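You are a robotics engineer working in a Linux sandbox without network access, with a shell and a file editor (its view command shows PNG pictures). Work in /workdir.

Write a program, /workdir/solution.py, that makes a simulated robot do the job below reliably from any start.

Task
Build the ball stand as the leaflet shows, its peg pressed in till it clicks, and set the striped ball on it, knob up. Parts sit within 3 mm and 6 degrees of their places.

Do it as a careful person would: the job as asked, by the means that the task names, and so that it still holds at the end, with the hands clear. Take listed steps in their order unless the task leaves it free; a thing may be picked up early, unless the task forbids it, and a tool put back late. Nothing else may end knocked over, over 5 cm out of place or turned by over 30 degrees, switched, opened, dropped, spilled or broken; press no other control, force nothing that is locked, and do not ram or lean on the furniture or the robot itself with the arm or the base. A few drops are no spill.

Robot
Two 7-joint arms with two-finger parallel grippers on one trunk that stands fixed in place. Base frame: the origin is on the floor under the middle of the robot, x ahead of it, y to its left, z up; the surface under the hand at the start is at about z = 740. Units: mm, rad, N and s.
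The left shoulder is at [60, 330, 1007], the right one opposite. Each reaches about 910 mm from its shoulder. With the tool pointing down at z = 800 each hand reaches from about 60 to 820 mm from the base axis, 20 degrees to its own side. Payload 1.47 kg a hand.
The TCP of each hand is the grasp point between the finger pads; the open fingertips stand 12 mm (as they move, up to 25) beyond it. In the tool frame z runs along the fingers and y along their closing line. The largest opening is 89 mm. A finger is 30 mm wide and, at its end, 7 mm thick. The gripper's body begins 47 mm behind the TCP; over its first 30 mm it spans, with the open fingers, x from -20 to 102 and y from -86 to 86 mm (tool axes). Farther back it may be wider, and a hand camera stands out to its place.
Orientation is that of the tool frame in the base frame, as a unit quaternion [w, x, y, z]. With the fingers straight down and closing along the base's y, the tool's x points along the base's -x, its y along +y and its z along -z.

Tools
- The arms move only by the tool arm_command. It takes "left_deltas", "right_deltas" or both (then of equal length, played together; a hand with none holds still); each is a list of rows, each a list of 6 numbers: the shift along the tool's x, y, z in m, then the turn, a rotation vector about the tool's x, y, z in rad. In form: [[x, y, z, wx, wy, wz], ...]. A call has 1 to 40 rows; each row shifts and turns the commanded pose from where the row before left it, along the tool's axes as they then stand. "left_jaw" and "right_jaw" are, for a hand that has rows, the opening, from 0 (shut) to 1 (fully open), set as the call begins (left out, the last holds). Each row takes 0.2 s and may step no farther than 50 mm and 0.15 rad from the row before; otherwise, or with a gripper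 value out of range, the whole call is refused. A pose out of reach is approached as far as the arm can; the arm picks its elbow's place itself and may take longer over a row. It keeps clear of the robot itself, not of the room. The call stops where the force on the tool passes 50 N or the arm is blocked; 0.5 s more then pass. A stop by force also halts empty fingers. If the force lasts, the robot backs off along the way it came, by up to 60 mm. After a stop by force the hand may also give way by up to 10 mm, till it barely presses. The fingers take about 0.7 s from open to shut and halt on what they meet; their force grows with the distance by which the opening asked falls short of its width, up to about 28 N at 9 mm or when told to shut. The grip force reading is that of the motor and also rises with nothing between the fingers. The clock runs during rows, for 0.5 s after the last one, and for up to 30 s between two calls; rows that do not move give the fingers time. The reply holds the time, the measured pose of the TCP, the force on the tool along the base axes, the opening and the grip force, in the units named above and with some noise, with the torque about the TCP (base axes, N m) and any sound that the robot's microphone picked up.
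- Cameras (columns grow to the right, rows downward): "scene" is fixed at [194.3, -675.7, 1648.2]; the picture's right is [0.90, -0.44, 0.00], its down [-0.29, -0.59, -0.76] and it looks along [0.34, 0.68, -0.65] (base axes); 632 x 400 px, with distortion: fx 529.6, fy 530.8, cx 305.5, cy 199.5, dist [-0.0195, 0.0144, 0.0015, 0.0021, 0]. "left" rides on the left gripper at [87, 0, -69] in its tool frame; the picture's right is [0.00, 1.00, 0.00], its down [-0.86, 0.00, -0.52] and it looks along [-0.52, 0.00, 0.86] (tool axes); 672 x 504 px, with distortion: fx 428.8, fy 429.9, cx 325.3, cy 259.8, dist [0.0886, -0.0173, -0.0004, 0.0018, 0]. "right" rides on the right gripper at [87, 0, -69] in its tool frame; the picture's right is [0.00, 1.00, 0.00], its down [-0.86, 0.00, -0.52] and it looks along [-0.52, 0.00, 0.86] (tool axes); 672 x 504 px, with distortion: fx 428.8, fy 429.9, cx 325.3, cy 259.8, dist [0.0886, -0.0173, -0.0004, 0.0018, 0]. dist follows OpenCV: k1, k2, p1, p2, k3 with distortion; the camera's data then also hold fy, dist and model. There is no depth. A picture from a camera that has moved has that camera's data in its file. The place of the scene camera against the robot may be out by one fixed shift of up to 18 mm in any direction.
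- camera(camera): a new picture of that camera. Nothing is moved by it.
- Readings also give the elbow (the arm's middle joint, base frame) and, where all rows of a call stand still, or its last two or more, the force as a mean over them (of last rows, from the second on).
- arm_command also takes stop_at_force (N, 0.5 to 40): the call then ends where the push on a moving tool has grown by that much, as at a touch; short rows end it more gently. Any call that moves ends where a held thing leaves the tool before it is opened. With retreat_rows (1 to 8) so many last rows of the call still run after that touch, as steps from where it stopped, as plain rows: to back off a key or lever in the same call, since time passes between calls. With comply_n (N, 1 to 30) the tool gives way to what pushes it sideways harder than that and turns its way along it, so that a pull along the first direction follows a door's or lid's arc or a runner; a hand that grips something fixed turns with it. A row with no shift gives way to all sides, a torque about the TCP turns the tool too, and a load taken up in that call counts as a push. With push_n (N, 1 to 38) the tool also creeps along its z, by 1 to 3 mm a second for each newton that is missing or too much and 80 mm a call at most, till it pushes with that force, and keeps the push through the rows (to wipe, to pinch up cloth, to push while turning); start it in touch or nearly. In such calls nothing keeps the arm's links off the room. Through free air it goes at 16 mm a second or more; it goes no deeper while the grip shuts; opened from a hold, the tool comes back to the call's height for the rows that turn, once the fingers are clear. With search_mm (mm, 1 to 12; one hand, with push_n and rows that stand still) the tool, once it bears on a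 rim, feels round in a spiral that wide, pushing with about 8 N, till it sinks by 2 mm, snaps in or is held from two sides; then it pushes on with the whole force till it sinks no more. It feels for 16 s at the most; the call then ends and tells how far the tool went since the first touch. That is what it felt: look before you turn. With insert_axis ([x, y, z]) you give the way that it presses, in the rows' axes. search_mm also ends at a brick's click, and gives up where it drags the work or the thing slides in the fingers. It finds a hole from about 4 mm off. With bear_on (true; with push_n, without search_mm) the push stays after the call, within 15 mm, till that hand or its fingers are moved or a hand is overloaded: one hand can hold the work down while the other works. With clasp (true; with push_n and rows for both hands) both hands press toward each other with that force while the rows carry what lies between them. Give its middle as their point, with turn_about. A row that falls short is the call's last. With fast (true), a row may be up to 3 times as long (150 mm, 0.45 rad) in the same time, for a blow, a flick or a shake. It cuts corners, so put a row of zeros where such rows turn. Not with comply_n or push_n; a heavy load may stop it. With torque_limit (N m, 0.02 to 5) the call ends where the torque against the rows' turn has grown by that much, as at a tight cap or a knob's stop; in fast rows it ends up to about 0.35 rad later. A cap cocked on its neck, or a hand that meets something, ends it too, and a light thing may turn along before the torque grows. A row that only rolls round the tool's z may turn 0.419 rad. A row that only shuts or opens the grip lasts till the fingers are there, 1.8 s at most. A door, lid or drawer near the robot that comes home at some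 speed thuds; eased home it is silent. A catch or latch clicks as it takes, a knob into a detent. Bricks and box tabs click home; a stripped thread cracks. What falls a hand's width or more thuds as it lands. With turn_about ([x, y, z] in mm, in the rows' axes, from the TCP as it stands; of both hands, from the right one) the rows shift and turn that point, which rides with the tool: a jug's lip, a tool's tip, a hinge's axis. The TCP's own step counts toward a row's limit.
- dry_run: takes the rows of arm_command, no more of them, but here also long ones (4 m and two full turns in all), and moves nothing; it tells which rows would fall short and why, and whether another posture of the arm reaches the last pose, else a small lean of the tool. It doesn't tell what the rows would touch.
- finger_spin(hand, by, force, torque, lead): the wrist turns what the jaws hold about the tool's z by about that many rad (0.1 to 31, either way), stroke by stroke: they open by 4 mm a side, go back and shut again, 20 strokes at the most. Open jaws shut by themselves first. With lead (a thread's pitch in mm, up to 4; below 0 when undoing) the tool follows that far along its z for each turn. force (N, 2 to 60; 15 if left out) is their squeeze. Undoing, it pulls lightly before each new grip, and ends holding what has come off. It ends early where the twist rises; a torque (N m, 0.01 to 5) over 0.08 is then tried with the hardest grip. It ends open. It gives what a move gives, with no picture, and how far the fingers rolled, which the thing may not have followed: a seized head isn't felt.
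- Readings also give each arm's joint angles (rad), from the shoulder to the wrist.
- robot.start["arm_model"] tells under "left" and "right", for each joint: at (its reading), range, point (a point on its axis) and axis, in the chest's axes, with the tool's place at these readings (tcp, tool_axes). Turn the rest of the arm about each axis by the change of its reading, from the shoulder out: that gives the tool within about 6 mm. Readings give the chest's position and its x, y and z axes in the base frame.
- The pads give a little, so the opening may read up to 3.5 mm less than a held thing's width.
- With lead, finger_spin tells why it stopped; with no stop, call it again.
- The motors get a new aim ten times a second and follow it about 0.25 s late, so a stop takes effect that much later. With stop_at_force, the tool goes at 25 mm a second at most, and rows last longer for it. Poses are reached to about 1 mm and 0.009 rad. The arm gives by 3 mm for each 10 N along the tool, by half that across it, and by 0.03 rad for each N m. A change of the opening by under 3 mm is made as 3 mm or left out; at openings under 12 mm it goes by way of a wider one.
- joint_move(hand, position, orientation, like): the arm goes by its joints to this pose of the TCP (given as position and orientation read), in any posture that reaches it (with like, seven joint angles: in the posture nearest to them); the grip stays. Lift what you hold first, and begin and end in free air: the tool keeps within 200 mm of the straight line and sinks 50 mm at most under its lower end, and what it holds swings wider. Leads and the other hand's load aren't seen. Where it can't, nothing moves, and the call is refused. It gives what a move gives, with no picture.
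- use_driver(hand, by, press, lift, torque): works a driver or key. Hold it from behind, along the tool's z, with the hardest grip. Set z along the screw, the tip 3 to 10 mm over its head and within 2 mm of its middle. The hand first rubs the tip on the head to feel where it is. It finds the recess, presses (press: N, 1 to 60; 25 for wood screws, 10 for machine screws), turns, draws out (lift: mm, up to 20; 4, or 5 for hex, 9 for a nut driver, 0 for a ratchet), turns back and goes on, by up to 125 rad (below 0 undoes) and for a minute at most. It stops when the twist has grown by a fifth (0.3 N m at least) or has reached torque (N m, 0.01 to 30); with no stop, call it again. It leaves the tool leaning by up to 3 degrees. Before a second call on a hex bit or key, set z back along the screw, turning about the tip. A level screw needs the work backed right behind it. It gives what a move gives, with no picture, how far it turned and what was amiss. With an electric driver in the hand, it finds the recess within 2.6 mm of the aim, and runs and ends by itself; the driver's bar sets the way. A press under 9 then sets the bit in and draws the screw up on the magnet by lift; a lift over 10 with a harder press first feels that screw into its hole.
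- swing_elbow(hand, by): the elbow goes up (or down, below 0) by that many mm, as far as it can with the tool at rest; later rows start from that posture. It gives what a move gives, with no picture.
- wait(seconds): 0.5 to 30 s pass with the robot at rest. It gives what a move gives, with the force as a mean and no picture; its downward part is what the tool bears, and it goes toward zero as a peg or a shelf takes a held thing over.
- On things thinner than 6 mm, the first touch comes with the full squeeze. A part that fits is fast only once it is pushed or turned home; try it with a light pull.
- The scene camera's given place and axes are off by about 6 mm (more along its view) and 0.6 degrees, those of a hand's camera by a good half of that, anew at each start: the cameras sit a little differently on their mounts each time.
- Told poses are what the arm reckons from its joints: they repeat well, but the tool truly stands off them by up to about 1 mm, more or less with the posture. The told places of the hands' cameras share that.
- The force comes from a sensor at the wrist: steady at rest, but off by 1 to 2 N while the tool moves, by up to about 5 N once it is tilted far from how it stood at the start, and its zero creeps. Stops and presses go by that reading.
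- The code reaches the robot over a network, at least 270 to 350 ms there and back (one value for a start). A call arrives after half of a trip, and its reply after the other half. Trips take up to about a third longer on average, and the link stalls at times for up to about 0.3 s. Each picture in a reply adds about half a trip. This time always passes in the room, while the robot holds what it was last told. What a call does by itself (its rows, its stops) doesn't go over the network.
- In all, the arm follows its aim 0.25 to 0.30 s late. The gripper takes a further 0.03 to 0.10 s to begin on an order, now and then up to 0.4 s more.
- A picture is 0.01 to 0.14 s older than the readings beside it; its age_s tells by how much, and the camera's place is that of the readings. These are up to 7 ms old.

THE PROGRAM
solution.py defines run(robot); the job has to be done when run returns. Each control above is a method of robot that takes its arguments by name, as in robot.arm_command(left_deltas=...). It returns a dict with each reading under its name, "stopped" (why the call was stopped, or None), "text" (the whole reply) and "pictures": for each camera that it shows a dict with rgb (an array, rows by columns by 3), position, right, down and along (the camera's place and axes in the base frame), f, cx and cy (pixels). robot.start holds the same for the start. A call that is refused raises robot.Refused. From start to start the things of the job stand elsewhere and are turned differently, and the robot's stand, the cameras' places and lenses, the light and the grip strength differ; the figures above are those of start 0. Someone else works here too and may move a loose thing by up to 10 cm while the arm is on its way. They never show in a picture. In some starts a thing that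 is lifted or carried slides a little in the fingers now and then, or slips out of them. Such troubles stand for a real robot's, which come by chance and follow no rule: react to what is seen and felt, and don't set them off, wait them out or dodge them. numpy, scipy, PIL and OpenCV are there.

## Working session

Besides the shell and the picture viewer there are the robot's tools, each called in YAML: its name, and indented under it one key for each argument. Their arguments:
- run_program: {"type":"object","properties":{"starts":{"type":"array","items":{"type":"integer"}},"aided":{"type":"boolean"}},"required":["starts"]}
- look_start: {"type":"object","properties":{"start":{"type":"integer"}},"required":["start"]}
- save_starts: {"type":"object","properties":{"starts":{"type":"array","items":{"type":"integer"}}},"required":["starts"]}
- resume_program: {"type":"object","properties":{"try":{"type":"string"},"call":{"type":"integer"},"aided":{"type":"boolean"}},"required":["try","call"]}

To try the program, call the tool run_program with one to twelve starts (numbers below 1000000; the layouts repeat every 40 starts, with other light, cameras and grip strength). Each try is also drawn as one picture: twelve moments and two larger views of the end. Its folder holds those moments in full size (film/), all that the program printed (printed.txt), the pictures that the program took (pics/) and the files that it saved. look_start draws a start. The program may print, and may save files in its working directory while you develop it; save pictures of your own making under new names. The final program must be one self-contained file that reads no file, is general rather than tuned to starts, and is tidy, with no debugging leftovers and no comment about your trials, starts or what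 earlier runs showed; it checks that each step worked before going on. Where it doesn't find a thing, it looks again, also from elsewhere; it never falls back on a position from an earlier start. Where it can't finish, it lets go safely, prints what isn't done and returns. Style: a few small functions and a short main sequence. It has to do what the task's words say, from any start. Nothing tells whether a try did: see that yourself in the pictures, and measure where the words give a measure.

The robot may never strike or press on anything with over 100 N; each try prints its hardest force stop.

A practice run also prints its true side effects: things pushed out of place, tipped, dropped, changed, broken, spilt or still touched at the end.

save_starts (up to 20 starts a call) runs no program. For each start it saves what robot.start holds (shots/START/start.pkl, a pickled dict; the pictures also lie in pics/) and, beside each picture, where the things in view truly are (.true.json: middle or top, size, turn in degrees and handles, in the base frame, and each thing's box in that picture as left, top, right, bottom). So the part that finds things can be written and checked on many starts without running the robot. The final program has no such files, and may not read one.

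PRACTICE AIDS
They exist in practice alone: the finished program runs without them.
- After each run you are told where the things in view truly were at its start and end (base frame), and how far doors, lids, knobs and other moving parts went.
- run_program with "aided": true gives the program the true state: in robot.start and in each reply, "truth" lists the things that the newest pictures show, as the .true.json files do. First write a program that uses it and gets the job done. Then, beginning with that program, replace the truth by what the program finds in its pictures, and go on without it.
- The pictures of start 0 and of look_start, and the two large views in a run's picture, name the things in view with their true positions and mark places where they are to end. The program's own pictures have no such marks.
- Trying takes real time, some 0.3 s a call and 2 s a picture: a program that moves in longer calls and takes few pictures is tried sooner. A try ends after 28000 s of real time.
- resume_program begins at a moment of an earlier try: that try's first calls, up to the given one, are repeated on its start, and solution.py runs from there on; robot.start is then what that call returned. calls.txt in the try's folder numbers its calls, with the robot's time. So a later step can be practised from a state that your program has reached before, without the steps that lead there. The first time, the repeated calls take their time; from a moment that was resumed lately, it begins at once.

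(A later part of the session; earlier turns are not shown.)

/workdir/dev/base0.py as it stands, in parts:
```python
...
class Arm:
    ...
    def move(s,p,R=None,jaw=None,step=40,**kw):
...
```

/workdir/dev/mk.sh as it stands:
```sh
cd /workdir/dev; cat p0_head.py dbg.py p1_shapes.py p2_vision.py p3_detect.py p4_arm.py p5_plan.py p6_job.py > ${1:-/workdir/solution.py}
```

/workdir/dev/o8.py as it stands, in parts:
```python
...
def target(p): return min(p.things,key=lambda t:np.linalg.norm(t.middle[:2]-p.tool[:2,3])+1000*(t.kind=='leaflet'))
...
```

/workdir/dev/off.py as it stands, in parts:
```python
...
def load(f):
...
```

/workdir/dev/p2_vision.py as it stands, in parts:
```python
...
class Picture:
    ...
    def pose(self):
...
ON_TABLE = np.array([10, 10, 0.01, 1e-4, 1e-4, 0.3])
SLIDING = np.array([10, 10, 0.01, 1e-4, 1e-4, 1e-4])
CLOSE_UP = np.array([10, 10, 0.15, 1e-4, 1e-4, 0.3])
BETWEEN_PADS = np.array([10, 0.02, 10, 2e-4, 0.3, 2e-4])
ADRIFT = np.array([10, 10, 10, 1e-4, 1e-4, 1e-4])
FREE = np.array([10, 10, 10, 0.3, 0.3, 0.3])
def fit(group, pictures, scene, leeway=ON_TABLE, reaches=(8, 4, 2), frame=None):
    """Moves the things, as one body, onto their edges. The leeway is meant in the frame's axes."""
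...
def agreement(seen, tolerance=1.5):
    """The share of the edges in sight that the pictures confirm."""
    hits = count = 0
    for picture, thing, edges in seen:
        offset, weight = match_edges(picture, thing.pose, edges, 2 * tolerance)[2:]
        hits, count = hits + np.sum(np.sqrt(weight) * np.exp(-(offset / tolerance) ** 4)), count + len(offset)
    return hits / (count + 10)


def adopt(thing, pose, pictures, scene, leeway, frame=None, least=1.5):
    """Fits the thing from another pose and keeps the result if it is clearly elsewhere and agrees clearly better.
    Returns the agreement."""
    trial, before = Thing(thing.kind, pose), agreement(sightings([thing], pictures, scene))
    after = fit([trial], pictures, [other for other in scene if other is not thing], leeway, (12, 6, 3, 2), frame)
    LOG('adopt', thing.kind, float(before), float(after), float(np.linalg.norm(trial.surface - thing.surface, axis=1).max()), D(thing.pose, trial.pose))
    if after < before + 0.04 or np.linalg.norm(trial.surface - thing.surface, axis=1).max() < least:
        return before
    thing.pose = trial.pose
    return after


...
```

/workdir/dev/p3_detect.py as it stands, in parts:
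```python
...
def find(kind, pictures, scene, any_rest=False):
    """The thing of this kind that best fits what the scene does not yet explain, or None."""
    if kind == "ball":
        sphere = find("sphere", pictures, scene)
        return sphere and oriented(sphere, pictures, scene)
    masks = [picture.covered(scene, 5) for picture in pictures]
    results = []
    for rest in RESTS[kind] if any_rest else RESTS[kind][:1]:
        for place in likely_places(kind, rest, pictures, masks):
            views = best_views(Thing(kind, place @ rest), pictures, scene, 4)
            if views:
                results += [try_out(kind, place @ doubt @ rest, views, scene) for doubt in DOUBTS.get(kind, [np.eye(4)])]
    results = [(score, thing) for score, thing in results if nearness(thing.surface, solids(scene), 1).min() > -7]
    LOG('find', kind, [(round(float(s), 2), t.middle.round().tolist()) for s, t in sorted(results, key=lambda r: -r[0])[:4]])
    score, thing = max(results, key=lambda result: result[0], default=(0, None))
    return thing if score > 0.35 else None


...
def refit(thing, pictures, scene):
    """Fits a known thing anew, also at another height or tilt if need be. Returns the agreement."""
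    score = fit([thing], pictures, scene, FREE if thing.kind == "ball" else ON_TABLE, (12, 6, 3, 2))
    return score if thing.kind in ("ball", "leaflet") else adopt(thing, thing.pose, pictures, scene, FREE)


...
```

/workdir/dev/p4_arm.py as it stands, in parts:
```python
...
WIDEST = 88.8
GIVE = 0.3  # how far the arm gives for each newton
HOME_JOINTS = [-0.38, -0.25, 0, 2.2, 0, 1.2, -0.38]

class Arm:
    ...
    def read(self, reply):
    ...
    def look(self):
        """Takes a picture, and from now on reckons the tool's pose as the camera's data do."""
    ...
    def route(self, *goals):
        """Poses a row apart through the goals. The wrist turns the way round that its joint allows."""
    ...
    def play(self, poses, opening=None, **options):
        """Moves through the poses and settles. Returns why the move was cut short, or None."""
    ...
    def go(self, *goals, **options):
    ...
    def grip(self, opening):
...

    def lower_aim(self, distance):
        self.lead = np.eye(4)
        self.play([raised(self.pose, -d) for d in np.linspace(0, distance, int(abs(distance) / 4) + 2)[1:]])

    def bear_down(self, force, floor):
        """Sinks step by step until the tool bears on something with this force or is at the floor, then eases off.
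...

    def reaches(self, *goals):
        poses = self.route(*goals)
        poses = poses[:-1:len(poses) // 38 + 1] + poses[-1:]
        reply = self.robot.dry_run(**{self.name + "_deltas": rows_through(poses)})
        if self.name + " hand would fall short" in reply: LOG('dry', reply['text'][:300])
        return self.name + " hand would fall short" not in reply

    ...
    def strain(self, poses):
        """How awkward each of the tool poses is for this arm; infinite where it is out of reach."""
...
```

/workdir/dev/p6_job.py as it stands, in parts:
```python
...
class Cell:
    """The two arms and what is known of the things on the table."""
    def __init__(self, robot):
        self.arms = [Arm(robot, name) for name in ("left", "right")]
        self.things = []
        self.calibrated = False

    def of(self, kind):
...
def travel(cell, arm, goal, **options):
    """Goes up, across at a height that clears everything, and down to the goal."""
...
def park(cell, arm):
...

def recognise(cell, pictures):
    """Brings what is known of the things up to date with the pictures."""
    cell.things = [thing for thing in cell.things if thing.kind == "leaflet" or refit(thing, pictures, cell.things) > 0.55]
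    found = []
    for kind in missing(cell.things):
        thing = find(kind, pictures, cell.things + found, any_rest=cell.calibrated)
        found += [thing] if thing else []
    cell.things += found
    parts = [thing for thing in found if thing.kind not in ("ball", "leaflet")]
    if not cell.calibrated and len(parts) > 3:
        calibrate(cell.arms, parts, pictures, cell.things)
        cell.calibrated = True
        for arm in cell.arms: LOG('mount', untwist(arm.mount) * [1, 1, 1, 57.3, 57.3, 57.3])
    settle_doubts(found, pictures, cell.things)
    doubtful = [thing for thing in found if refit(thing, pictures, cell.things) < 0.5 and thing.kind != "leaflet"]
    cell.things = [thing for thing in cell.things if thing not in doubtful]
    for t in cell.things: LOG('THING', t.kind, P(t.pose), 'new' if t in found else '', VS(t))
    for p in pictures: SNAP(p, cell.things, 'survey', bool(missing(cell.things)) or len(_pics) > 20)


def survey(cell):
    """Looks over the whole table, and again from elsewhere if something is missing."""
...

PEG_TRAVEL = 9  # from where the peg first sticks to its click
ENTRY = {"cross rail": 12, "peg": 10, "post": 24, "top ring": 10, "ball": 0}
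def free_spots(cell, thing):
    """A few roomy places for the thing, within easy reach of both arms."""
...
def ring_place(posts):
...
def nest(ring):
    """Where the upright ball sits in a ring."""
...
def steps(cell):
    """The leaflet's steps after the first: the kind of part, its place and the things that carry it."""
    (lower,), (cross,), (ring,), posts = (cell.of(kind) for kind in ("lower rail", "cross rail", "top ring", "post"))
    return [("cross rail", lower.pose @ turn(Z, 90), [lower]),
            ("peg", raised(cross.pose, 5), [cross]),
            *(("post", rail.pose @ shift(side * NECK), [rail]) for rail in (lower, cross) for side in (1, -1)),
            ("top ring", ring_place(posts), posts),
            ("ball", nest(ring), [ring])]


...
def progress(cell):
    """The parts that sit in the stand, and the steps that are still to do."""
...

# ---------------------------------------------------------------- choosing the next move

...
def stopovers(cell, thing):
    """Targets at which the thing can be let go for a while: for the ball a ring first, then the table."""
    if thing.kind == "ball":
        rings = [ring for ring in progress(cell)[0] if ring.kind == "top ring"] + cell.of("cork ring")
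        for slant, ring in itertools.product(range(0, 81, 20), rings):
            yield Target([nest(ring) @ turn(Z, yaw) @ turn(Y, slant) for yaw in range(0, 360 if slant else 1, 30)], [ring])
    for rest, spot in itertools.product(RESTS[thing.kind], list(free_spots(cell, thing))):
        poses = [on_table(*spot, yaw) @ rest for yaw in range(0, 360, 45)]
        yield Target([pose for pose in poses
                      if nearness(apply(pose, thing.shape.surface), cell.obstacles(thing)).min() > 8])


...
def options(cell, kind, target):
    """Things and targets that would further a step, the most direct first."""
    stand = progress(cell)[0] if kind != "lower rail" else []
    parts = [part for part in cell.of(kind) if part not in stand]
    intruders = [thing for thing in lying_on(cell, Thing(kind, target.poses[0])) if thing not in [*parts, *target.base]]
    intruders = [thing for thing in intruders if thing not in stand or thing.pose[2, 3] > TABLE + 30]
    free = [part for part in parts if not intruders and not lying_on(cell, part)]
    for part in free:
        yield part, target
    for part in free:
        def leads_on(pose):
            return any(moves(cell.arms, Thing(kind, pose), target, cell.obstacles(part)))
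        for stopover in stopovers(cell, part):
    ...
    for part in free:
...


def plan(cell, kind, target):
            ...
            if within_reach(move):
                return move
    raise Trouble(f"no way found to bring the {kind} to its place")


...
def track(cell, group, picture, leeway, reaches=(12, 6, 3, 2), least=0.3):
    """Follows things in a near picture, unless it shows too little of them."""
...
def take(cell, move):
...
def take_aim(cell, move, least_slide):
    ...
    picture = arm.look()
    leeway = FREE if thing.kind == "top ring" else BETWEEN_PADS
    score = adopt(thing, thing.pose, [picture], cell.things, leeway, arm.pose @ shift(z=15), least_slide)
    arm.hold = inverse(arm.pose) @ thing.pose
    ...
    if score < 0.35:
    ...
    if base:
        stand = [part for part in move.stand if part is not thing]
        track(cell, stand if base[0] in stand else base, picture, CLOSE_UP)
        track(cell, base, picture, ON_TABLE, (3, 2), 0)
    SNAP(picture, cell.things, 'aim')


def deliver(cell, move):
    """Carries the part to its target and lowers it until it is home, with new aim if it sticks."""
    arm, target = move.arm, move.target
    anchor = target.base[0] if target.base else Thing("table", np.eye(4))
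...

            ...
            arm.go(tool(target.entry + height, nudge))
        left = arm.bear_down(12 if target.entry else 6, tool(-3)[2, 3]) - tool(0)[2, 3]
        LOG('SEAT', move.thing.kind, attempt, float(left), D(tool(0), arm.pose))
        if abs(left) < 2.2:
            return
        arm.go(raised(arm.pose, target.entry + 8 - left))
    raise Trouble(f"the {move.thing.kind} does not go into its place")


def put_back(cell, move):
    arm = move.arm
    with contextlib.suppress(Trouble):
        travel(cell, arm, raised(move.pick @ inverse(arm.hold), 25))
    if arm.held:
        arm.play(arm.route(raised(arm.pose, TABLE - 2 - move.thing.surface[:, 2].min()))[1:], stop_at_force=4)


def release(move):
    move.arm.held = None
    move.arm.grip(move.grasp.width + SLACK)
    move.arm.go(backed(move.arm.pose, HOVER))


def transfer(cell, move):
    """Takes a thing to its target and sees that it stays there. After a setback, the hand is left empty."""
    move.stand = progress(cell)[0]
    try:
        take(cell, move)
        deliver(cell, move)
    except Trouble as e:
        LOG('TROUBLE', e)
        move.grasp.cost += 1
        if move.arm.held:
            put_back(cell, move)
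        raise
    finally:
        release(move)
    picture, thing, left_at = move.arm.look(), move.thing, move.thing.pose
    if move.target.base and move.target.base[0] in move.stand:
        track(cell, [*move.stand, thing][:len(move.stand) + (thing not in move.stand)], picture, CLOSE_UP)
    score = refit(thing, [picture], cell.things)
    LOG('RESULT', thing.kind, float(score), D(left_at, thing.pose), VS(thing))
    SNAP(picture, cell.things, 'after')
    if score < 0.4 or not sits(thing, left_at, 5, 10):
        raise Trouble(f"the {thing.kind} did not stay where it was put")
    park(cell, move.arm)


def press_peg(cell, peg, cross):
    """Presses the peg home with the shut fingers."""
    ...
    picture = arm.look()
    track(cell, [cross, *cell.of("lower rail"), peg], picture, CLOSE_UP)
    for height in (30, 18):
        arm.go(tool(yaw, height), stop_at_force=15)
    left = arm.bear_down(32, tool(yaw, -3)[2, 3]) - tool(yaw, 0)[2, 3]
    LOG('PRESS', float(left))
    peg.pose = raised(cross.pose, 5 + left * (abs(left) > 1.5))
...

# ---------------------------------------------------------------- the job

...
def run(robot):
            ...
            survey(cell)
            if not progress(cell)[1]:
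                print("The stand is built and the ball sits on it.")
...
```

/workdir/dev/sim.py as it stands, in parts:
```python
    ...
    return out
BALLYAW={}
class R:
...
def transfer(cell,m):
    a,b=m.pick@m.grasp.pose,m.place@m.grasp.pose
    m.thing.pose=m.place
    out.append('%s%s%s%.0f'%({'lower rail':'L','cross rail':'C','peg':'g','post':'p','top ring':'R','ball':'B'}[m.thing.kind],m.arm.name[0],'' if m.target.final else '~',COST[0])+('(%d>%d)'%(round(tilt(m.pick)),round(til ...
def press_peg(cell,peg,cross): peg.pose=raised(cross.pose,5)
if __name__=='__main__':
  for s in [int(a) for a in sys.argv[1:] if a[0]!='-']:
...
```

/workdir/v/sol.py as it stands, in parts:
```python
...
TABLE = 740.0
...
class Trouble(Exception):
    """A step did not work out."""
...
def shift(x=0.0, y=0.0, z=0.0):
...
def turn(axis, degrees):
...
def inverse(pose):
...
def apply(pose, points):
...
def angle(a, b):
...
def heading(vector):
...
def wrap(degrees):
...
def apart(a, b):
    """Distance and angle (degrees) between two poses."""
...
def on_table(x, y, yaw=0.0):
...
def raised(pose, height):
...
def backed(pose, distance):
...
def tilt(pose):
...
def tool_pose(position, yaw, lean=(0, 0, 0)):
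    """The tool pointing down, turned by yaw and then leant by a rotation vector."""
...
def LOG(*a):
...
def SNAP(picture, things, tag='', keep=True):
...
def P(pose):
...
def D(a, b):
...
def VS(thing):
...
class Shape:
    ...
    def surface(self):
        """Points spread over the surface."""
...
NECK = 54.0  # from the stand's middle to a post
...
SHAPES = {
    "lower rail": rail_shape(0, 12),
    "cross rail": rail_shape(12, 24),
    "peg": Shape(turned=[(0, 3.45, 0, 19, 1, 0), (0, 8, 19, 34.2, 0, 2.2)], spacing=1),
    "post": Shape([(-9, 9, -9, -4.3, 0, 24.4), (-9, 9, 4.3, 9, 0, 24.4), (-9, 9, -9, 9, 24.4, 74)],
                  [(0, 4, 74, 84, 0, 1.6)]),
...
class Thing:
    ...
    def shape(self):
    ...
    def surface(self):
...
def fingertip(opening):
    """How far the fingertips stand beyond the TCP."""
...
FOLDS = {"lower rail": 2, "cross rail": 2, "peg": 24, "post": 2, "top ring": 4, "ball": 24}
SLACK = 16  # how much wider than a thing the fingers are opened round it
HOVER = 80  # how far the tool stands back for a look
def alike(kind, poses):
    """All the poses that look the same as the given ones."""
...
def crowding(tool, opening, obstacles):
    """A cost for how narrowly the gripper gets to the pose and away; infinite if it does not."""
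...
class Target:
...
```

```bash
cd /workdir/dev; python - <<'EOF'
s=open('p2_vision.py').read()
s=s.replace("CLOSE_UP = np.array([10, 10, 0.15, 1e-4, 1e-4, 0.3])\n","")
s=s.replace('''    """The share of the edges in sight that the pictures confirm."""''','''    """The share of the edges in sight that the pictures confirm; one half if there are none."""''')
s=s.replace("return hits / (count + 10)","return (hits + 4) / (count + 8)")
s=s.replace("frame=None, least=1.5):","frame=None, least=1.5, gain=0.04):").replace("before + 0.04","before + gain")
open('p2_vision.py','w').write(s)

s=open('p3_detect.py').read()
s=s.replace("score > 0.35 else","score > 0.38 else")
s=s.replace('''    return score if thing.kind in ("ball", "leaflet") else adopt(thing, thing.pose, pictures, scene, FREE)
''','''    return score if thing.kind in ("ball", "leaflet") else recheck(thing, pictures, scene)


def recheck(thing, pictures, scene):
    return adopt(thing, thing.pose, pictures, scene, FREE, least=2.5, gain=0.1)
''')
open('p3_detect.py','w').write(s)

s=open('p4_arm.py').read()
s=s.replace("GIVE = 0.3  # how far the arm gives for each newton\n","")
a=s.index("    def lower_aim("); b=s.index("    def reaches(")
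s=s[:a]+'''    def bear_down(self, goal, force):
        """Pushes straight down toward the goal, and again while that helps. Returns the height left."""
        heights = [np.inf, np.inf]
        while len(heights) < 4 or heights[-1] < heights[-2] - 1:
            steps = np.arange(self.pose[2, 3] - goal[2, 3] - 2, -8 - 0.7 * force, -2.0)
            self.play([raised(goal, height) for height in steps] or [goal], stop_at_force=force)
            heights.append(self.pose[2, 3] - goal[2, 3])
            if heights[-1] < 1.2:
                break
        return heights[-1]

'''+s[b:]
open('p4_arm.py','w').write(s)

s=open('p6_job.py').read()
s=s.replace('''        self.things = []
''','''        self.things = []
        self.stand = []  # the parts that sit in their places
''')
s=s.replace('''    cell.things = [thing for thing in cell.things if thing.kind == "leaflet" or refit(thing, pictures, cell.things) > 0.55]
    found = []
''','''    if cell.stand:
        fit(cell.stand, pictures, cell.things, ON_TABLE, (12, 6, 3, 2))
    cell.things = [thing for thing in cell.things if thing.kind == "leaflet" or still_there(cell, thing, pictures)]
    cell.stand, found = [part for part in cell.stand if part in cell.things], []
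''')
s=s.replace('''def recognise(cell, pictures):''','''def still_there(cell, thing, pictures):
    """Fits a thing anew. One that the stand holds fast is only moved if it is plainly elsewhere."""
    fast = thing in cell.stand and thing.kind in HELD_FAST
    score = (recheck if fast else refit)(thing, pictures, cell.things)
    LOG('still', thing.kind, float(score), VS(thing))
    return score > 0.47


def recognise(cell, pictures):''')
s=s.replace('''PEG_TRAVEL = 9''','''HELD_FAST = ("peg", "post", "top ring")
PEG_TRAVEL = 9''')
a=s.index("    return [(\"cross rail\", lower.pose"); b=s.index("# ---------------------------------------------------------------- choosing")
s=s[:a]+'''    yield "cross rail", lower.pose @ turn(Z, 90), [lower]
    yield "peg", raised(cross.pose, 5), [cross]
    for rail, side in itertools.product((lower, cross), (1, -1)):
        yield "post", rail.pose @ shift(side * NECK), [rail]
    yield "top ring", ring_place(posts), posts
    yield "ball", nest(ring), [ring]


def sits(thing, place, distance=2.5, degrees=4):
    """Whether the thing is at the place, in any of the turns that look alike."""
    spin = wrap(heading((inverse(place) @ thing.pose)[:3, 0]) * FOLDS[thing.kind]) / FOLDS[thing.kind]
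    point = thing.shape.middle * (thing.kind != "ball")
    return (np.linalg.norm(apply(thing.pose, point) - apply(place, point)) < distance
            and angle(thing.pose[:3, 2], place[:3, 2]) < degrees and abs(spin) < 2 * degrees)


def take_stock(cell):
    """Notes which parts sit in the stand, and returns the steps that are still to do."""
    cell.stand, to_do = [rail for rail in cell.of("lower rail") if tilt(rail.pose) < 4], []
    for kind, place, base in steps(cell):
        part = next((part for part in cell.of(kind) if sits(part, place)), None)
        if part and all(thing in cell.stand for thing in base):
            part.pose = place if kind in HELD_FAST else part.pose
            cell.stand.append(part)
        else:
            to_do.append((kind, place, base))
    return to_do


'''+s[b:]
s=s.replace('''[ring for ring in progress(cell)[0] if''','''[ring for ring in cell.stand if''')
s=s.replace('''    stand = progress(cell)[0] if kind != "lower rail" else []''','''    stand = cell.stand if kind != "lower rail" else []''')
s=s.replace('''                return move
    raise Trouble(f"no way found to bring the {kind} to its place")
''','''                return move
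    return None
''')
s=s.replace('''        stand = [part for part in move.stand if part is not thing]
        track(cell, stand if base[0] in stand else base, picture, CLOSE_UP)
        track(cell, base, picture, ON_TABLE, (3, 2), 0)
''','''        track(cell, cell.stand if base[0] in cell.stand else base, picture, ON_TABLE)
    if base and "rail" in base[0].kind:
        track(cell, base, picture, ON_TABLE, (3, 2), 0)
''')
s=s.replace('''    leeway = FREE if thing.kind == "top ring" else BETWEEN_PADS
''','''    leeway, least_slide = (FREE, 0) if thing.kind == "top ring" else (BETWEEN_PADS, least_slide)
''')
s=s.replace('''        left = arm.bear_down(12 if target.entry else 6, tool(-3)[2, 3]) - tool(0)[2, 3]
''','''        left = arm.bear_down(tool(0, nudge), 10 if target.entry else 4)
''')
s=s.replace('''        if abs(left) < 2.2:
            return
''','''        if abs(left) < 2.2:
            return anchor.pose @ relative
''')
s=s.replace('''with new aim if it sticks."""''','''with new aim if it sticks.
    Returns its place."""''')
a=s.index("def put_back("); b=s.index("def press_peg")
s=s[:a]+'''def put_back(cell, move):
    arm, tool = move.arm, move.pick @ inverse(move.arm.hold)
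    with contextlib.suppress(Trouble):
        travel(cell, arm, raised(tool, 25))
    if arm.held:
        arm.play(arm.route(raised(arm.pose, TABLE - 8 - move.thing.surface[:, 2].min()))[1:], stop_at_force=4)
    if apart(arm.pose, tool)[0] < 4:
        move.thing.pose = move.pick


def release(move):
    move.arm.held = None
    move.arm.grip(move.grasp.width + SLACK)
    move.arm.go(backed(move.arm.pose, HOVER))


def transfer(cell, move):
    """Takes a thing to its target and sees that it stays there. After a setback, the hand is left empty."""
    thing = move.thing
    cell.stand = [part for part in cell.stand if part is not thing]
    try:
        take(cell, move)
        place = deliver(cell, move)
    except Trouble as e:
        LOG('TROUBLE', e)
        move.grasp.cost += 1
        if move.arm.held:
            put_back(cell, move)
        raise
    finally:
        release(move)
    picture, thing.pose = move.arm.look(), place
    if move.target.final and move.target.base:
        cell.stand.append(thing)
        track(cell, cell.stand, picture, ON_TABLE)
    stays = still_there(cell, thing, [picture]) and sits(thing, place, 6, 10)
    LOG('RESULT', thing.kind, D(place, thing.pose), VS(thing))
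    SNAP(picture, cell.things, 'after')
    if not stays:
        raise Trouble(f"the {thing.kind} did not stay where it was put")
    park(cell, move.arm)


'''+s[b:]
s=s.replace('''[cross, *cell.of("lower rail"), peg], picture, CLOSE_UP)''','''[*cell.stand, peg], picture, ON_TABLE)''')
s=s.replace('''    for height in (30, 18):
        arm.go(tool(yaw, height), stop_at_force=15)
    left = arm.bear_down(32, tool(yaw, -3)[2, 3]) - tool(yaw, 0)[2, 3]
''','''    arm.go(tool(yaw, 20), stop_at_force=15)
    left = arm.bear_down(tool(yaw, 0), 28)
''')
a=s.index("# ---------------------------------------------------------------- the job")
s=s[:a]+'''def swing_knob(cell, ball):
    """Pushes the knob of a tipped ball round toward the nearer arm with the shut fingers."""
    centre, facing = ball.pose[:3, 3], heading(ball.pose[:3, 2])
    arm = min(cell.arms, key=lambda arm: np.linalg.norm(arm.shoulder - centre))
    sweep = np.clip(wrap(heading(arm.shoulder - centre) - facing), -70, 70)
    angles = facing + np.linspace(-28, abs(sweep) - 12, 15) * np.sign(sweep)
    obstacles = cell.obstacles(ball) + [(SHAPES["sphere"], ball.pose)]

    def arc(flip, bearing, lean):
        lean = np.radians(lean) * turn(Z, bearing)[:3, 0]
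        return np.array([backed(tool_pose(apply(on_table(*centre[:2], a), np.array([70, 0, 11])), a + flip, lean),
                                fingertip(0)) for a in angles])
    arcs = sorted(itertools.starmap(arc, itertools.product((0, 180), range(0, 360, 15), range(0, 50, 5))),
                  key=lambda poses: arm.strain(poses).max())
    for poses in arcs:
        if all(arm.strain(pose) + crowding(pose, 0, obstacles) < np.inf for pose in poses[::2]):
            LOG('SWING', facing, sweep, P(poses[0]), P(poses[-1]))
            travel(cell, arm, backed(poses[0], HOVER), opening=0)
            SNAP(arm.look(), cell.things, 'swing')
            arm.go(poses[0], stop_at_force=8)
            arm.play(list(poses), stop_at_force=8)
            arm.go(backed(arm.pose, HOVER))
            return


# ---------------------------------------------------------------- the job

def advance(cell, kind, target):
    """Makes one move that brings a part of this kind nearer to its target."""
    move, (ball,) = plan(cell, kind, target), cell.of("ball")
    if move:
        return transfer(cell, move)
    if tilt(ball.pose) > 100:
        swing_knob(cell, ball)
    raise Trouble(f"no grasp brings the {kind} to its place as things lie")


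def build(cell):
    """Does the first step that is not done, until none is left."""
    (lower,), (peg,) = cell.of("lower rail"), cell.of("peg")
    for _ in range(30):
        to_do, site = take_stock(cell), next(free_spots(cell, lower))
        if not to_do:
            return
        kind, place, base = to_do[0]
        if not cell.stand or kind == "cross rail" and np.linalg.norm(lower.pose[:2, 3] - site) > 25:
            advance(cell, "lower rail", Target([on_table(*site, yaw) for yaw in (45, -45)], final=True))
        elif kind == "peg" and sits(peg, raised(place, PEG_TRAVEL), PEG_TRAVEL, 15):
            press_peg(cell, peg, base[0])
        else:
            advance(cell, kind, Target([raised(place, PEG_TRAVEL * (kind == "peg"))], base, ENTRY[kind], final=True))


def run(robot):
    cell, problem = Cell(robot), None
    for _ in range(10):
        try:
            survey(cell)
            if not take_stock(cell):
                print("The stand is built and the ball sits on it.")
                return
            build(cell)
            problem = "the last check is still to be made"
        except (Trouble, robot.Refused) as trouble:
            problem = trouble
            LOG('TROUBLE', trouble)
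            print(f"Setback: {trouble}.")
    with contextlib.suppress(Trouble, robot.Refused):
        for arm in cell.arms:
            park(cell, arm)
    print(f"Not finished: {problem}.")
'''
open('p6_job.py','w').write(s)
s=open('sim.py').read()
s=s.replace("not progress(cell)[1]","not take_stock(cell)").replace("BALLYAW={}","BALLYAW={13:-74,14:-112,31:-135,33:-100,9:-115,34:-55,35:-170}")
s=s.replace("    m.thing.pose=m.place\n","    m.thing.pose=m.place\n")
s=s.replace("if __name__","def travel(*a,**k): pass\nArm.go=Arm.play=Arm.look=SNAP=lambda *a,**k:None\nif __name__")
open('sim.py','w').write(s)
EOF
python sim.py 13; grep SWING ../v/log.txt;  python sim.py 14 31 33 9 34 35 39; sh mk.sh
```

```text
13 FAIL no grasp brings the ball to its place as things lie ['leaflet'] 20s [410. -10.] Lr1 Cl2 gr21 pl0 pl0 pl2 pl0 Rr9
14 ok  14s [420.   0.] Ll0 Cl6 gr16 pl0 pl0 pl0 pl0 Rr2 Br~15(124>40) Bl2(40>0)
31 ok ['leaflet'] 10s [380. 240.] Ll0 Cl2 gl~1 gl16 pl1 pl0 pl1 pl0 Rr2 Br~17(124>40) Bl2(40>0)
33 ok ['leaflet'] 11s [ 380. -180.] Ll0 Cl2 gl~2 gr21 pl0 pl0 pl0 pl1 Rr7 Br~17(124>40) Bl2(40>0)
9 ok ['leaflet'] 7s [430.  10.] Ll0 Cl3 gl~2 gr17 pl0 pl0 pl0 pl1 Rr3 Br22(111>0)
34 ok ['leaflet'] 6s [380. 220.] Lr~5 Cr5 gl16 pr3 pl0 pl2 pl1 Rl0 Br23(103>0)
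35 ok  3s [450.  10.] Ll0 Cl2 gl16 pl0 pl0 pl0 pl0 Rr3 Bl20(103>0)
39 ok  8s [415. -11.] Cl2 gr~1 gr17 pl0 pl0 pl1 pl0 Rr8 Br0(0>0)
```

```bash
cd /workdir/dev; cat > t7.py <<'EOF'
import sys
__name__='x'
exec(open('/workdir/dev/sim.py').read())
cell=Cell(R(13)); cell.things=[Thing(k,p) for k,p in pickle.load(open('/workdir/v/things13.pkl','rb'))]
ball=cell.of('ball')[0]; arm=cell.arms[1]
centre, facing = ball.pose[:3, 3], heading(ball.pose[:3, 2])
obstacles = cell.obstacles(ball) + [(SHAPES["sphere"], ball.pose)]
for r in (70,76):
 for a in facing+np.array([28,20,0,-30,-58]):
  ok=[]
  for flip,bearing,lean in itertools.product(range(0,360,15),range(0,360,15),range(0,50,5)):
    T=backed(tool_pose(apply(on_table(*centre[:2], a), np.array([r, 0, 11])), a + flip, np.radians(lean) * turn(Z, bearing)[:3, 0]),fingertip(0))
    s=arm.strain(T)
    if s<np.inf and (flip%180<=45 or flip%180>=135) and crowding(T,0,obstacles)<np.inf: ok.append((round(float(s),1),flip,bearing,lean))
  print(r,round(a),len(ok),sorted(ok)[:6])
EOF
python t7.py
```

```text
70 -46 4 [(7.7, 150, 300, 40), (7.7, 165, 300, 40), (8.4, 150, 300, 45), (8.4, 165, 300, 45)]
70 -54 11 [(7.0, 150, 300, 35), (7.0, 165, 300, 35), (7.0, 180, 300, 35), (7.5, 135, 300, 40), (7.5, 150, 300, 40), (7.5, 165, 300, 40)]
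70 -74 78 [(4.4, 165, 270, 30), (4.5, 165, 270, 25), (4.5, 165, 270, 35), (4.7, 150, 270, 35), (4.9, 165, 270, 20), (4.9, 165, 270, 40)]
70 -104 334 [(2.6, 315, 255, 30), (2.7, 0, 270, 30), (2.7, 180, 255, 30), (2.7, 195, 270, 30), (2.7, 210, 270, 30), (2.7, 315, 270, 30)]
70 -132 572 [(1.4, 0, 255, 20), (1.4, 15, 255, 20), (1.4, 30, 255, 20), (1.4, 315, 255, 20), (1.4, 330, 255, 20), (1.4, 345, 255, 20)]
76 -46 4 [(8.7, 135, 300, 45), (8.7, 150, 300, 45), (8.7, 165, 300, 45), (8.7, 180, 300, 45)]
76 -54 17 [(6.1, 150, 285, 30), (6.1, 165, 285, 30), (6.2, 150, 285, 35), (6.2, 165, 285, 35), (6.6, 150, 285, 40), (6.6, 165, 285, 40)]
76 -74 93 [(4.6, 165, 270, 30), (4.6, 180, 270, 30), (4.7, 150, 270, 30), (4.7, 165, 270, 25), (4.7, 165, 270, 35), (4.7, 180, 270, 25)]
76 -104 375 [(2.6, 195, 255, 30), (2.6, 315, 255, 30), (2.7, 0, 270, 30), (2.7, 180, 255, 30), (2.7, 195, 255, 25), (2.7, 195, 270, 30)]
76 -132 641 [(1.3, 0, 255, 20), (1.3, 15, 255, 20), (1.3, 30, 255, 20), (1.3, 225, 255, 20), (1.3, 315, 255, 20), (1.3, 330, 255, 20)]
```

```bash
cd /workdir; ls; ls dev; cat dev/mk.sh; wc -l dev/p*.py dev/dbg.py; cat dev/p0_head.py dev/dbg.py dev/p1_shapes.py
```

```text
__pycache__
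dev
pics
runs
shots
solution.py
start0
truthlib.py
v
base0.py
dbg.py
e1.py
e2.py
mk.sh
mos.py
o1.py
o10.py
o11.py
o2.py
o3.py
o4.py
o5.py
o6.py
o7.py
o8.py
o9.py
off.py
p0_head.py
p1_shapes.py
p2_vision.py
p3_detect.py
p4_arm.py
p5_plan.py
p6_job.py
rect.py
sim.py
snaps.py
t1.py
t2.py
t3.py
t4.py
t5.py
t6.py
t7.py
z.py
cd /workdir/dev; cat p0_head.py dbg.py p1_shapes.py p2_vision.py p3_detect.py p4_arm.py p5_plan.py p6_job.py > ${1:-/workdir/solution.py}
  104 dev/p0_head.py
  204 dev/p1_shapes.py
  215 dev/p2_vision.py
  132 dev/p3_detect.py
  134 dev/p4_arm.py
  136 dev/p5_plan.py
  454 dev/p6_job.py
   40 dev/dbg.py
 1419 total
"""Builds the ball stand of the leaflet and sets the striped ball on it.

Every part is a small solid model that is fitted to the edges in the hand cameras' pictures. Lengths are in mm
and poses are 4 x 4 matrices in the base frame.
"""
import contextlib
import functools
import itertools
from dataclasses import dataclass

import cv2
import numpy as np
from scipy.spatial.transform import Rotation

TABLE = 740.0
X, Y, Z = np.eye(3)


class Trouble(Exception):
    """A step did not work out."""


# ---------------------------------------------------------------- poses

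def shift(x=0.0, y=0.0, z=0.0):
    pose = np.eye(4)
    pose[:3, 3] = x, y, z
    return pose


def twist(step):
    """The pose made of a shift (mm) and a rotation vector (rad)."""
    pose = shift(*step[:3])
    pose[:3, :3] = cv2.Rodrigues(np.array(step[3:], float))[0]
    return pose


def untwist(pose):
    return np.r_[pose[:3, 3], Rotation.from_matrix(pose[:3, :3]).as_rotvec()]


def turn(axis, degrees):
    return twist(np.r_[0, 0, 0, np.radians(degrees) * axis])


def inverse(pose):
    return np.linalg.inv(pose)


def apply(pose, points):
    return points @ pose[:3, :3].T + pose[:3, 3]


def unit(vectors):
    return vectors / np.maximum(np.linalg.norm(vectors, axis=-1, keepdims=True), 1e-9)


def angle(a, b):
    return np.degrees(np.arccos(np.clip(unit(a) @ unit(b), -1, 1)))


def heading(vector):
    return np.degrees(np.arctan2(vector[1], vector[0]))


def wrap(degrees):
    return (degrees + 180) % 360 - 180


def apart(a, b):
    """Distance and angle (degrees) between two poses."""
    step = untwist(inverse(a) @ b)
    return np.linalg.norm(step[:3]), np.degrees(np.linalg.norm(step[3:]))


def on_table(x, y, yaw=0.0):
    return shift(x, y, TABLE) @ turn(Z, yaw)


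def raised(pose, height):
    return shift(z=height) @ pose


def backed(pose, distance):
    return pose @ shift(z=-distance)


def tilt(pose):
    return angle(pose[:3, 2], Z)


def swing(a, b):
    """The shortest rotation vector that takes direction a to direction b."""
    return unit(np.cross(a, b)) * np.radians(angle(a, b))


def tool_pose(position, yaw, lean=(0, 0, 0)):
    """The tool pointing down, turned by yaw and then leant by a rotation vector."""
    return twist(np.r_[position, lean]) @ turn(Z, yaw) @ turn(Y, 180)


def yaw_and_lean(pose):
    lean = swing(-Z, pose[:3, 2])
    return heading(-(twist(np.r_[0, 0, 0, -lean]) @ pose)[:3, 0]), lean


import pickle, time as _time
np.set_printoptions(suppress=True, precision=2, linewidth=200)
_log = open('log.txt', 'w'); _pics = []; _t0 = _time.time(); _truth = [None]; COST = [0]
KIND={'lower rail':'lower rail','cross rail':'cross rail','slotted post':'post','top ring':'top ring','peg block':'block','cork ring':'cork ring','locking peg':'peg','striped ball':'ball','leaflet':'leaflet'}
def LOG(*a):
    print('%4d' % (_time.time() - _t0), *[round(x, 2) if isinstance(x, float) else x for x in a], file=_log, flush=True)
_recent = []
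def KEEP(picture, data):
    picture.index = len(_pics); _pics.append(1)
    d = dict(data); d.update(hand=picture.arm.name, opening=picture.arm.opening)
    d['rgb'] = cv2.imencode('.png', data['rgb'][..., ::-1])[1]
    picture.data = d
    LOG('picture', picture.index)
def SNAP(picture, things, tag='', keep=True):
    d = dict(picture.data); d.update(mount=picture.arm.mount, things=[(t.kind, t.pose.copy()) for t in things], tag=tag)
    if not keep: d['rgb'] = cv2.imencode('.jpg', cv2.imdecode(d['rgb'], 1), [cv2.IMWRITE_JPEG_QUALITY, 97])[1]
    with open('snaps.pkl', 'ab') as f: pickle.dump((picture.index, d), f)
def LOGCALL(arm, goal, opening, options):
    r = arm.reply; n = arm.name
    extra = [l for l in r['text'].split('\n') if not l.startswith(('left_', 'right_', 'time_s', 'chest', 'stopped', 'left joints', 'right joints'))]
    LOG('  call', n[0], r['time_s'], arm.pose[:3, 3].round(1), 'err', (untwist(inverse(goal) @ arm.pose) * [1, 1, 1, 57.3, 57.3, 57.3]).round(1), 'F', r[n + '_wrist_force'], 'open', r[n + '_opening'], r[n + '_grip_force'],
        ' '.join(str(v) for k, v in options.items() if 'jaw' not in k), (r['stopped'] or '').replace('the force on the tool changed by as much as was asked', 'touch').split('; the commanded')[0][:200], [e[:200] for e in extra] or '')
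def P(pose):
    return '%s yaw %.1f tilt %.1f' % (pose[:3, 3].round(2), heading(pose[:3, 0]), angle(pose[:3, 2], Z))
def D(a, b):
    return untwist(inverse(a) @ b) * [1, 1, 1, 57.3, 57.3, 57.3]
def LOGMOVE(m):
    a, b = m.pick @ m.grasp.pose, m.place @ m.grasp.pose
    LOG('MOVE', m.thing.kind, m.arm.name, 'final' if m.target.final else 'stop', 'cost %.1f' % COST[0], m.pick[:3, 3].round(), 'tilt %.0f lean %.0f ->' % (tilt(m.pick), 180 - tilt(a)), m.place[:3, 3].round(), 'tilt %.0f lean %.0f' % (tilt(m.place), 180 - tilt(b)))
def VS(thing):
    for T in _recent[:-17:-1]:
        c = [x for x in T if KIND.get(x['name']) == thing.kind]
        if c:
            x = min(c, key=lambda x: np.linalg.norm(thing.middle - x['centre']))
            if thing.kind == 'post' and np.linalg.norm(thing.middle - x['centre']) > 25: continue
            e = (heading(thing.pose[:3, 0]) - x['yaw'] + 45) % 90 - 45
            return '| vs truth %s yaw %.1f tilt %.1f/%.1f' % ((thing.middle - x['centre']).round(1), e, tilt(thing.pose), x['tilt'])
    return ''


# ---------------------------------------------------------------- shapes

BEVEL = 0.7  # radius of the rounded edges


class Shape:
    """Boxes (x0, x1, y0, y1, z0, z1), turned parts about z, a sphere and the rims of holes (x, y, r, z).

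    A turned part is (inner radius, outer radius, z0, z1, chamfer at z0, chamfer at z1).
    """

    def __init__(self, boxes=(), turned=(), sphere=0, holes=(), spacing=1.5):
        self.boxes = np.sort(np.array(boxes, float).reshape(-1, 3, 2), axis=2)
        self.turned, self.sphere, self.holes, self.spacing = turned, sphere, holes, spacing
        corners = [*self.boxes.transpose(0, 2, 1).reshape(-1, 3), *(sphere * directions(50) if sphere else [])]
        corners += [(s * r, s * r, z) for _, r, z0, z1, _, _ in turned for s, z in ((-1, z0), (1, z1))]
        self.low, self.high = np.min(corners, axis=0), np.max(corners, axis=0)
        self.middle, self.radius = (self.low + self.high) / 2, np.linalg.norm(self.high - self.low) / 2

    def distance(self, points):
        """Signed distance from the surface."""
        def signed(*gaps):
            return np.sqrt(sum(np.maximum(g, 0) ** 2 for g in gaps)) + np.minimum(np.maximum.reduce(gaps), 0)
        x, y, z = np.moveaxis(points, -1, 0)
        best = np.sqrt(x * x + y * y + z * z) - self.sphere if self.sphere else np.full(x.shape, np.inf)
        for box in self.boxes:
            best = np.minimum(best, signed(*(np.maximum(lo - v, v - hi) for v, (lo, hi) in zip((x, y, z), box))))
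        for r0, r1, z0, z1, c0, c1 in self.turned:
            r = np.hypot(x, y)
            drum = signed(np.maximum((r0 or -r1) - r, r - r1), np.maximum(z0 - z, z - z1))
            best = np.minimum(best, np.maximum(drum, 0.7 * (r - r1 + np.maximum(z0 + c0 - z, z + c1 - z1))))
        return best

    def surface(self):
        """Points spread over the surface."""
        parts = [self.sphere * directions(500)] if self.sphere else []
        for box in self.boxes:
            grid = np.stack(np.meshgrid(*(np.linspace(lo, hi, int((hi - lo) / (4 * self.spacing)) + 2)
                                          for lo, hi in box)), -1).reshape(-1, 3)
            parts.append(grid[((grid == box[:, 0]) | (grid == box[:, 1])).any(axis=1)])
        for r0, r1, z0, z1, _, _ in self.turned:
            parts += [circle(z * Z, r, 4 * self.spacing)[0] for r in np.linspace(max(r0, 1), r1, int(r1 - r0) // 8 + 2)
                      for z in np.linspace(z0, z1, int(z1 - z0) // 6 + 2)]
        return np.concatenate(parts)

    def pieces(self):
        """The corners of convex pieces that make up the shape."""
        found = [np.array(list(itertools.product(*box))) for box in self.boxes]
        for r0, r1, z0, z1, _, _ in self.turned:
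            rims = np.stack([circle(z * Z, 1, 0.4)[0] * [r, r, 1] for r in (r0, r1) for z in (z0, z1)], axis=1)
            found += list(np.concatenate([rims, np.roll(rims, 1, axis=0)], axis=1)) if r0 else [rims.reshape(-1, 3)]
        return found + ([self.sphere * directions(300)] if self.sphere else [])

    def creases(self):
        """Points on the fixed edges, their tangents and, where they are rounded, the sum of both faces' normals."""
        found = [np.zeros((3, 0, 3)), *(circle((x, y, z), r, self.spacing) for x, y, r, z in self.holes)]
        for r0, r1, z0, z1, c0, c1 in self.turned:
            rims = dict.fromkeys([(r0, z0), (r0, z1), (r1 - c0, z0), (r1, z0 + c0), (r1, z1 - c1), (r1 - c1, z1)])
            found += [circle(z * Z, r, self.spacing) for r, z in rims if r]
        for box, axis, i, j in itertools.product(self.boxes, range(3), (0, 1), (0, 1)):
            along, u, v = np.roll(np.eye(3), -axis, axis=0)
            corner = box[(axis + 1) % 3, i] * u + box[(axis + 2) % 3, j] * v
            points, tangents, _ = segment(corner + box[axis, 0] * along, corner + box[axis, 1] * along, self.spacing)
            filled = sum(self.distance(points + 0.1 * (a * u + b * v)) < 0 for a in (-1, 1) for b in (-1, 1))
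            corner = np.outer(filled == 1, (2 * i - 1) * u + (2 * j - 1) * v)
            found.append([column[filled % 2 == 1] for column in (points, tangents, corner)])
        return [np.concatenate(column) for column in zip(*found)]

    def outline(self, eye):
        """The edges and contours as seen from the eye, hidden ones included: points, tangents, and how far
        rounding moves each point in the picture."""
        found = [self.creases]
        for _, r, z0, z1, c0, c1 in self.turned:
            if np.hypot(*eye[:2]) > 1.1 * r:
                for side in (-1, 1):
                    foot = r * turn(Z, heading(eye) + side * np.degrees(np.arccos(r / np.hypot(*eye[:2]))))[:3, 0]
                    found.append(segment(foot + (z0 + c0) * Z, foot + (z1 - c1) * Z, self.spacing))
        if self.sphere:
            ratio = self.sphere / np.linalg.norm(eye)
            rim = circle(self.sphere * ratio * Z, self.sphere * np.sqrt(1 - ratio ** 2), self.spacing)
            found.append([apply(twist(np.r_[0, 0, 0, swing(Z, eye)]), column) for column in rim])
        points, tangents, corners = (np.concatenate(column) for column in zip(*found))
        across = unit(np.cross(tangents, eye - points))
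        bulge = np.sum(across * corners, axis=1, keepdims=True)
        inset = np.where(np.abs(bulge) > 1, bulge - np.sign(bulge), 0.3 * bulge)
        return points, tangents, -BEVEL * inset * across


def circle(centre, radius, spacing):
    t = np.linspace(0, 2 * np.pi, int(2 * np.pi * radius / spacing) + 4, endpoint=False)
    outward = np.c_[np.cos(t), np.sin(t), 0 * t]
    return centre + radius * outward, np.cross(Z, outward), 0 * outward


def segment(a, b, spacing):
    length = np.linalg.norm(b - a)
    points = a + np.outer(np.linspace(1.2, length - 1.2, int(max(length - 2.4, 0) / spacing) + 2), unit(b - a))
    return points, 0 * points + unit(b - a), 0 * points


def directions(count):
    """Evenly spread unit vectors."""
    z, t = np.linspace(-1, 1, count), np.arange(count) * np.pi * (3 - np.sqrt(5))
    return np.c_[np.sqrt(1 - z * z) * np.cos(t), np.sqrt(1 - z * z) * np.sin(t), z]


NECK = 54.0  # from the stand's middle to a post


def rail_shape(z0, z1):
    """A rail whose middle is cut away but for the layer from z0 to z1."""
    half = [(10.5, NECK - 9.5, -10, 10), (NECK - 9.5, NECK + 9.5, -4, 4), (NECK + 9.5, 76, -10, 10)]
    return Shape([(s * x0, s * x1, y0, y1, 0, 24) for x0, x1, y0, y1 in half for s in (-1, 1)]
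                 + [(-10.5, 10.5, -10, 10, z0, z1)], holes=[(0, 0, 4, z0), (0, 0, 4, z1)])


SHAPES = {
    "lower rail": rail_shape(0, 12),
    "cross rail": rail_shape(12, 24),
    "peg": Shape(turned=[(0, 3.45, 0, 19, 1, 0), (0, 8, 19, 34.2, 0, 2.2)], spacing=1),
    "post": Shape([(-9, 9, -9, -4.3, 0, 24.4), (-9, 9, 4.3, 9, 0, 24.4), (-9, 9, -9, 9, 24.4, 74)],
                  [(0, 4, 74, 84, 0, 1.6)]),
    "top ring": Shape(turned=[(36, 67, 0, 10, 0, 0)], spacing=2,
                      holes=[(*NECK * a, 4.75, z) for a in (X[:2], Y[:2], -X[:2], -Y[:2]) for z in (0, 10)]),
    "ball": Shape(turned=[(0, 12.5, 46.5, 50.5, 0, 0), (0, 8.9, 50.5, 74, 0, 1)], sphere=48, spacing=2),
    "sphere": Shape(sphere=48, spacing=2),
    "cork ring": Shape(turned=[(24, 36, 0, 14, 0, 0)], spacing=2),
    "block": Shape([(-25, 25, -25, 25, 0, 24)], holes=[(0, 0, 4, 24)], spacing=2),
    "leaflet": Shape([(0, 1, -210, 210, 0, 297)], spacing=6),
}
LEAFLET_BULK = Shape([(0, 170, -210, 210, 0, 297)])
ROUND = ("peg", "ball", "cork ring")

# The ways in which each kind of thing can lie on the table, the upright one first.
RAIL_RESTS = [np.eye(4), shift(0, 12, 10) @ turn(X, 90), shift(0, 0, 24) @ turn(X, 180)]
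RESTS = {
    "lower rail": RAIL_RESTS,
    "cross rail": RAIL_RESTS,
    "peg": [shift(-17, 0, 8) @ turn(Y, 90), shift(0, 0, 34) @ turn(Y, 180)],
    "post": [np.eye(4)] + [shift(-42, 0, 9) @ turn(Y, 90) @ turn(Z, a) for a in (0, 90)],
    "top ring": [np.eye(4)],
    "ball": [shift(z=48), shift(z=48) @ turn(Y, 124)],
    "sphere": [shift(z=52)],
    "cork ring": [np.eye(4)],
    "block": [np.eye(4)],
    "leaflet": [turn(Y, 27)],
}


@dataclass(eq=False)
class Thing:
    kind: str
    pose: np.ndarray

    @property
    def shape(self):
        return SHAPES[self.kind]

    @property
    def middle(self):
        return apply(self.pose, self.shape.middle)

    @property
    def surface(self):
        return apply(self.pose, self.shape.surface)

    @property
    def solid(self):
        return LEAFLET_BULK if self.kind == "leaflet" else self.shape, self.pose


def nearness(points, solids, limit=30.0):
    """The distance of each point from the nearest of the (shape, pose) pairs, up to the limit."""
    flat = points.reshape(-1, 3)
    best = np.full(len(flat), float(limit))
    low, high = flat.min(axis=0, initial=np.inf), flat.max(axis=0, initial=-np.inf)
    for shape, pose in solids:
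        middle = apply(pose, shape.middle)
        if np.linalg.norm(middle - np.clip(middle, low, high)) < shape.radius + limit:
            local = (flat - pose[:3, 3]) @ pose[:3, :3]
            near = ((local > shape.low - limit) & (local < shape.high + limit)).all(axis=1)
            if near.any():
                best[near] = np.minimum(best[near], shape.distance(local[near]))
    return best.reshape(points.shape[:-1])


def fingertip(opening):
    """How far the fingertips stand beyond the TCP."""
    return np.interp(opening, [0, 8, 27, 36, 53, 71, 89], [24.5, 25, 25, 24.4, 22.2, 18.2, 12])


def finger_boxes(opening):
    half, tip = opening / 2, fingertip(opening)
    parts = [(15, 0, 7, -42, 0), (9, 0, 14, -42, -11), (16, 2, 19, -62, -40), (8, 15, 32, -75, -46)]
    return [(-x, x, s * (half + y0), s * (half + y1), tip + z0, tip + z1)
            for x, y0, y1, z0, z1 in parts for s in (-1, 1)]


CAMERA = shift(86.8, 0, -69.5) @ turn(Y, -31.13) @ turn(Z, 90)  # in the tool frame
```

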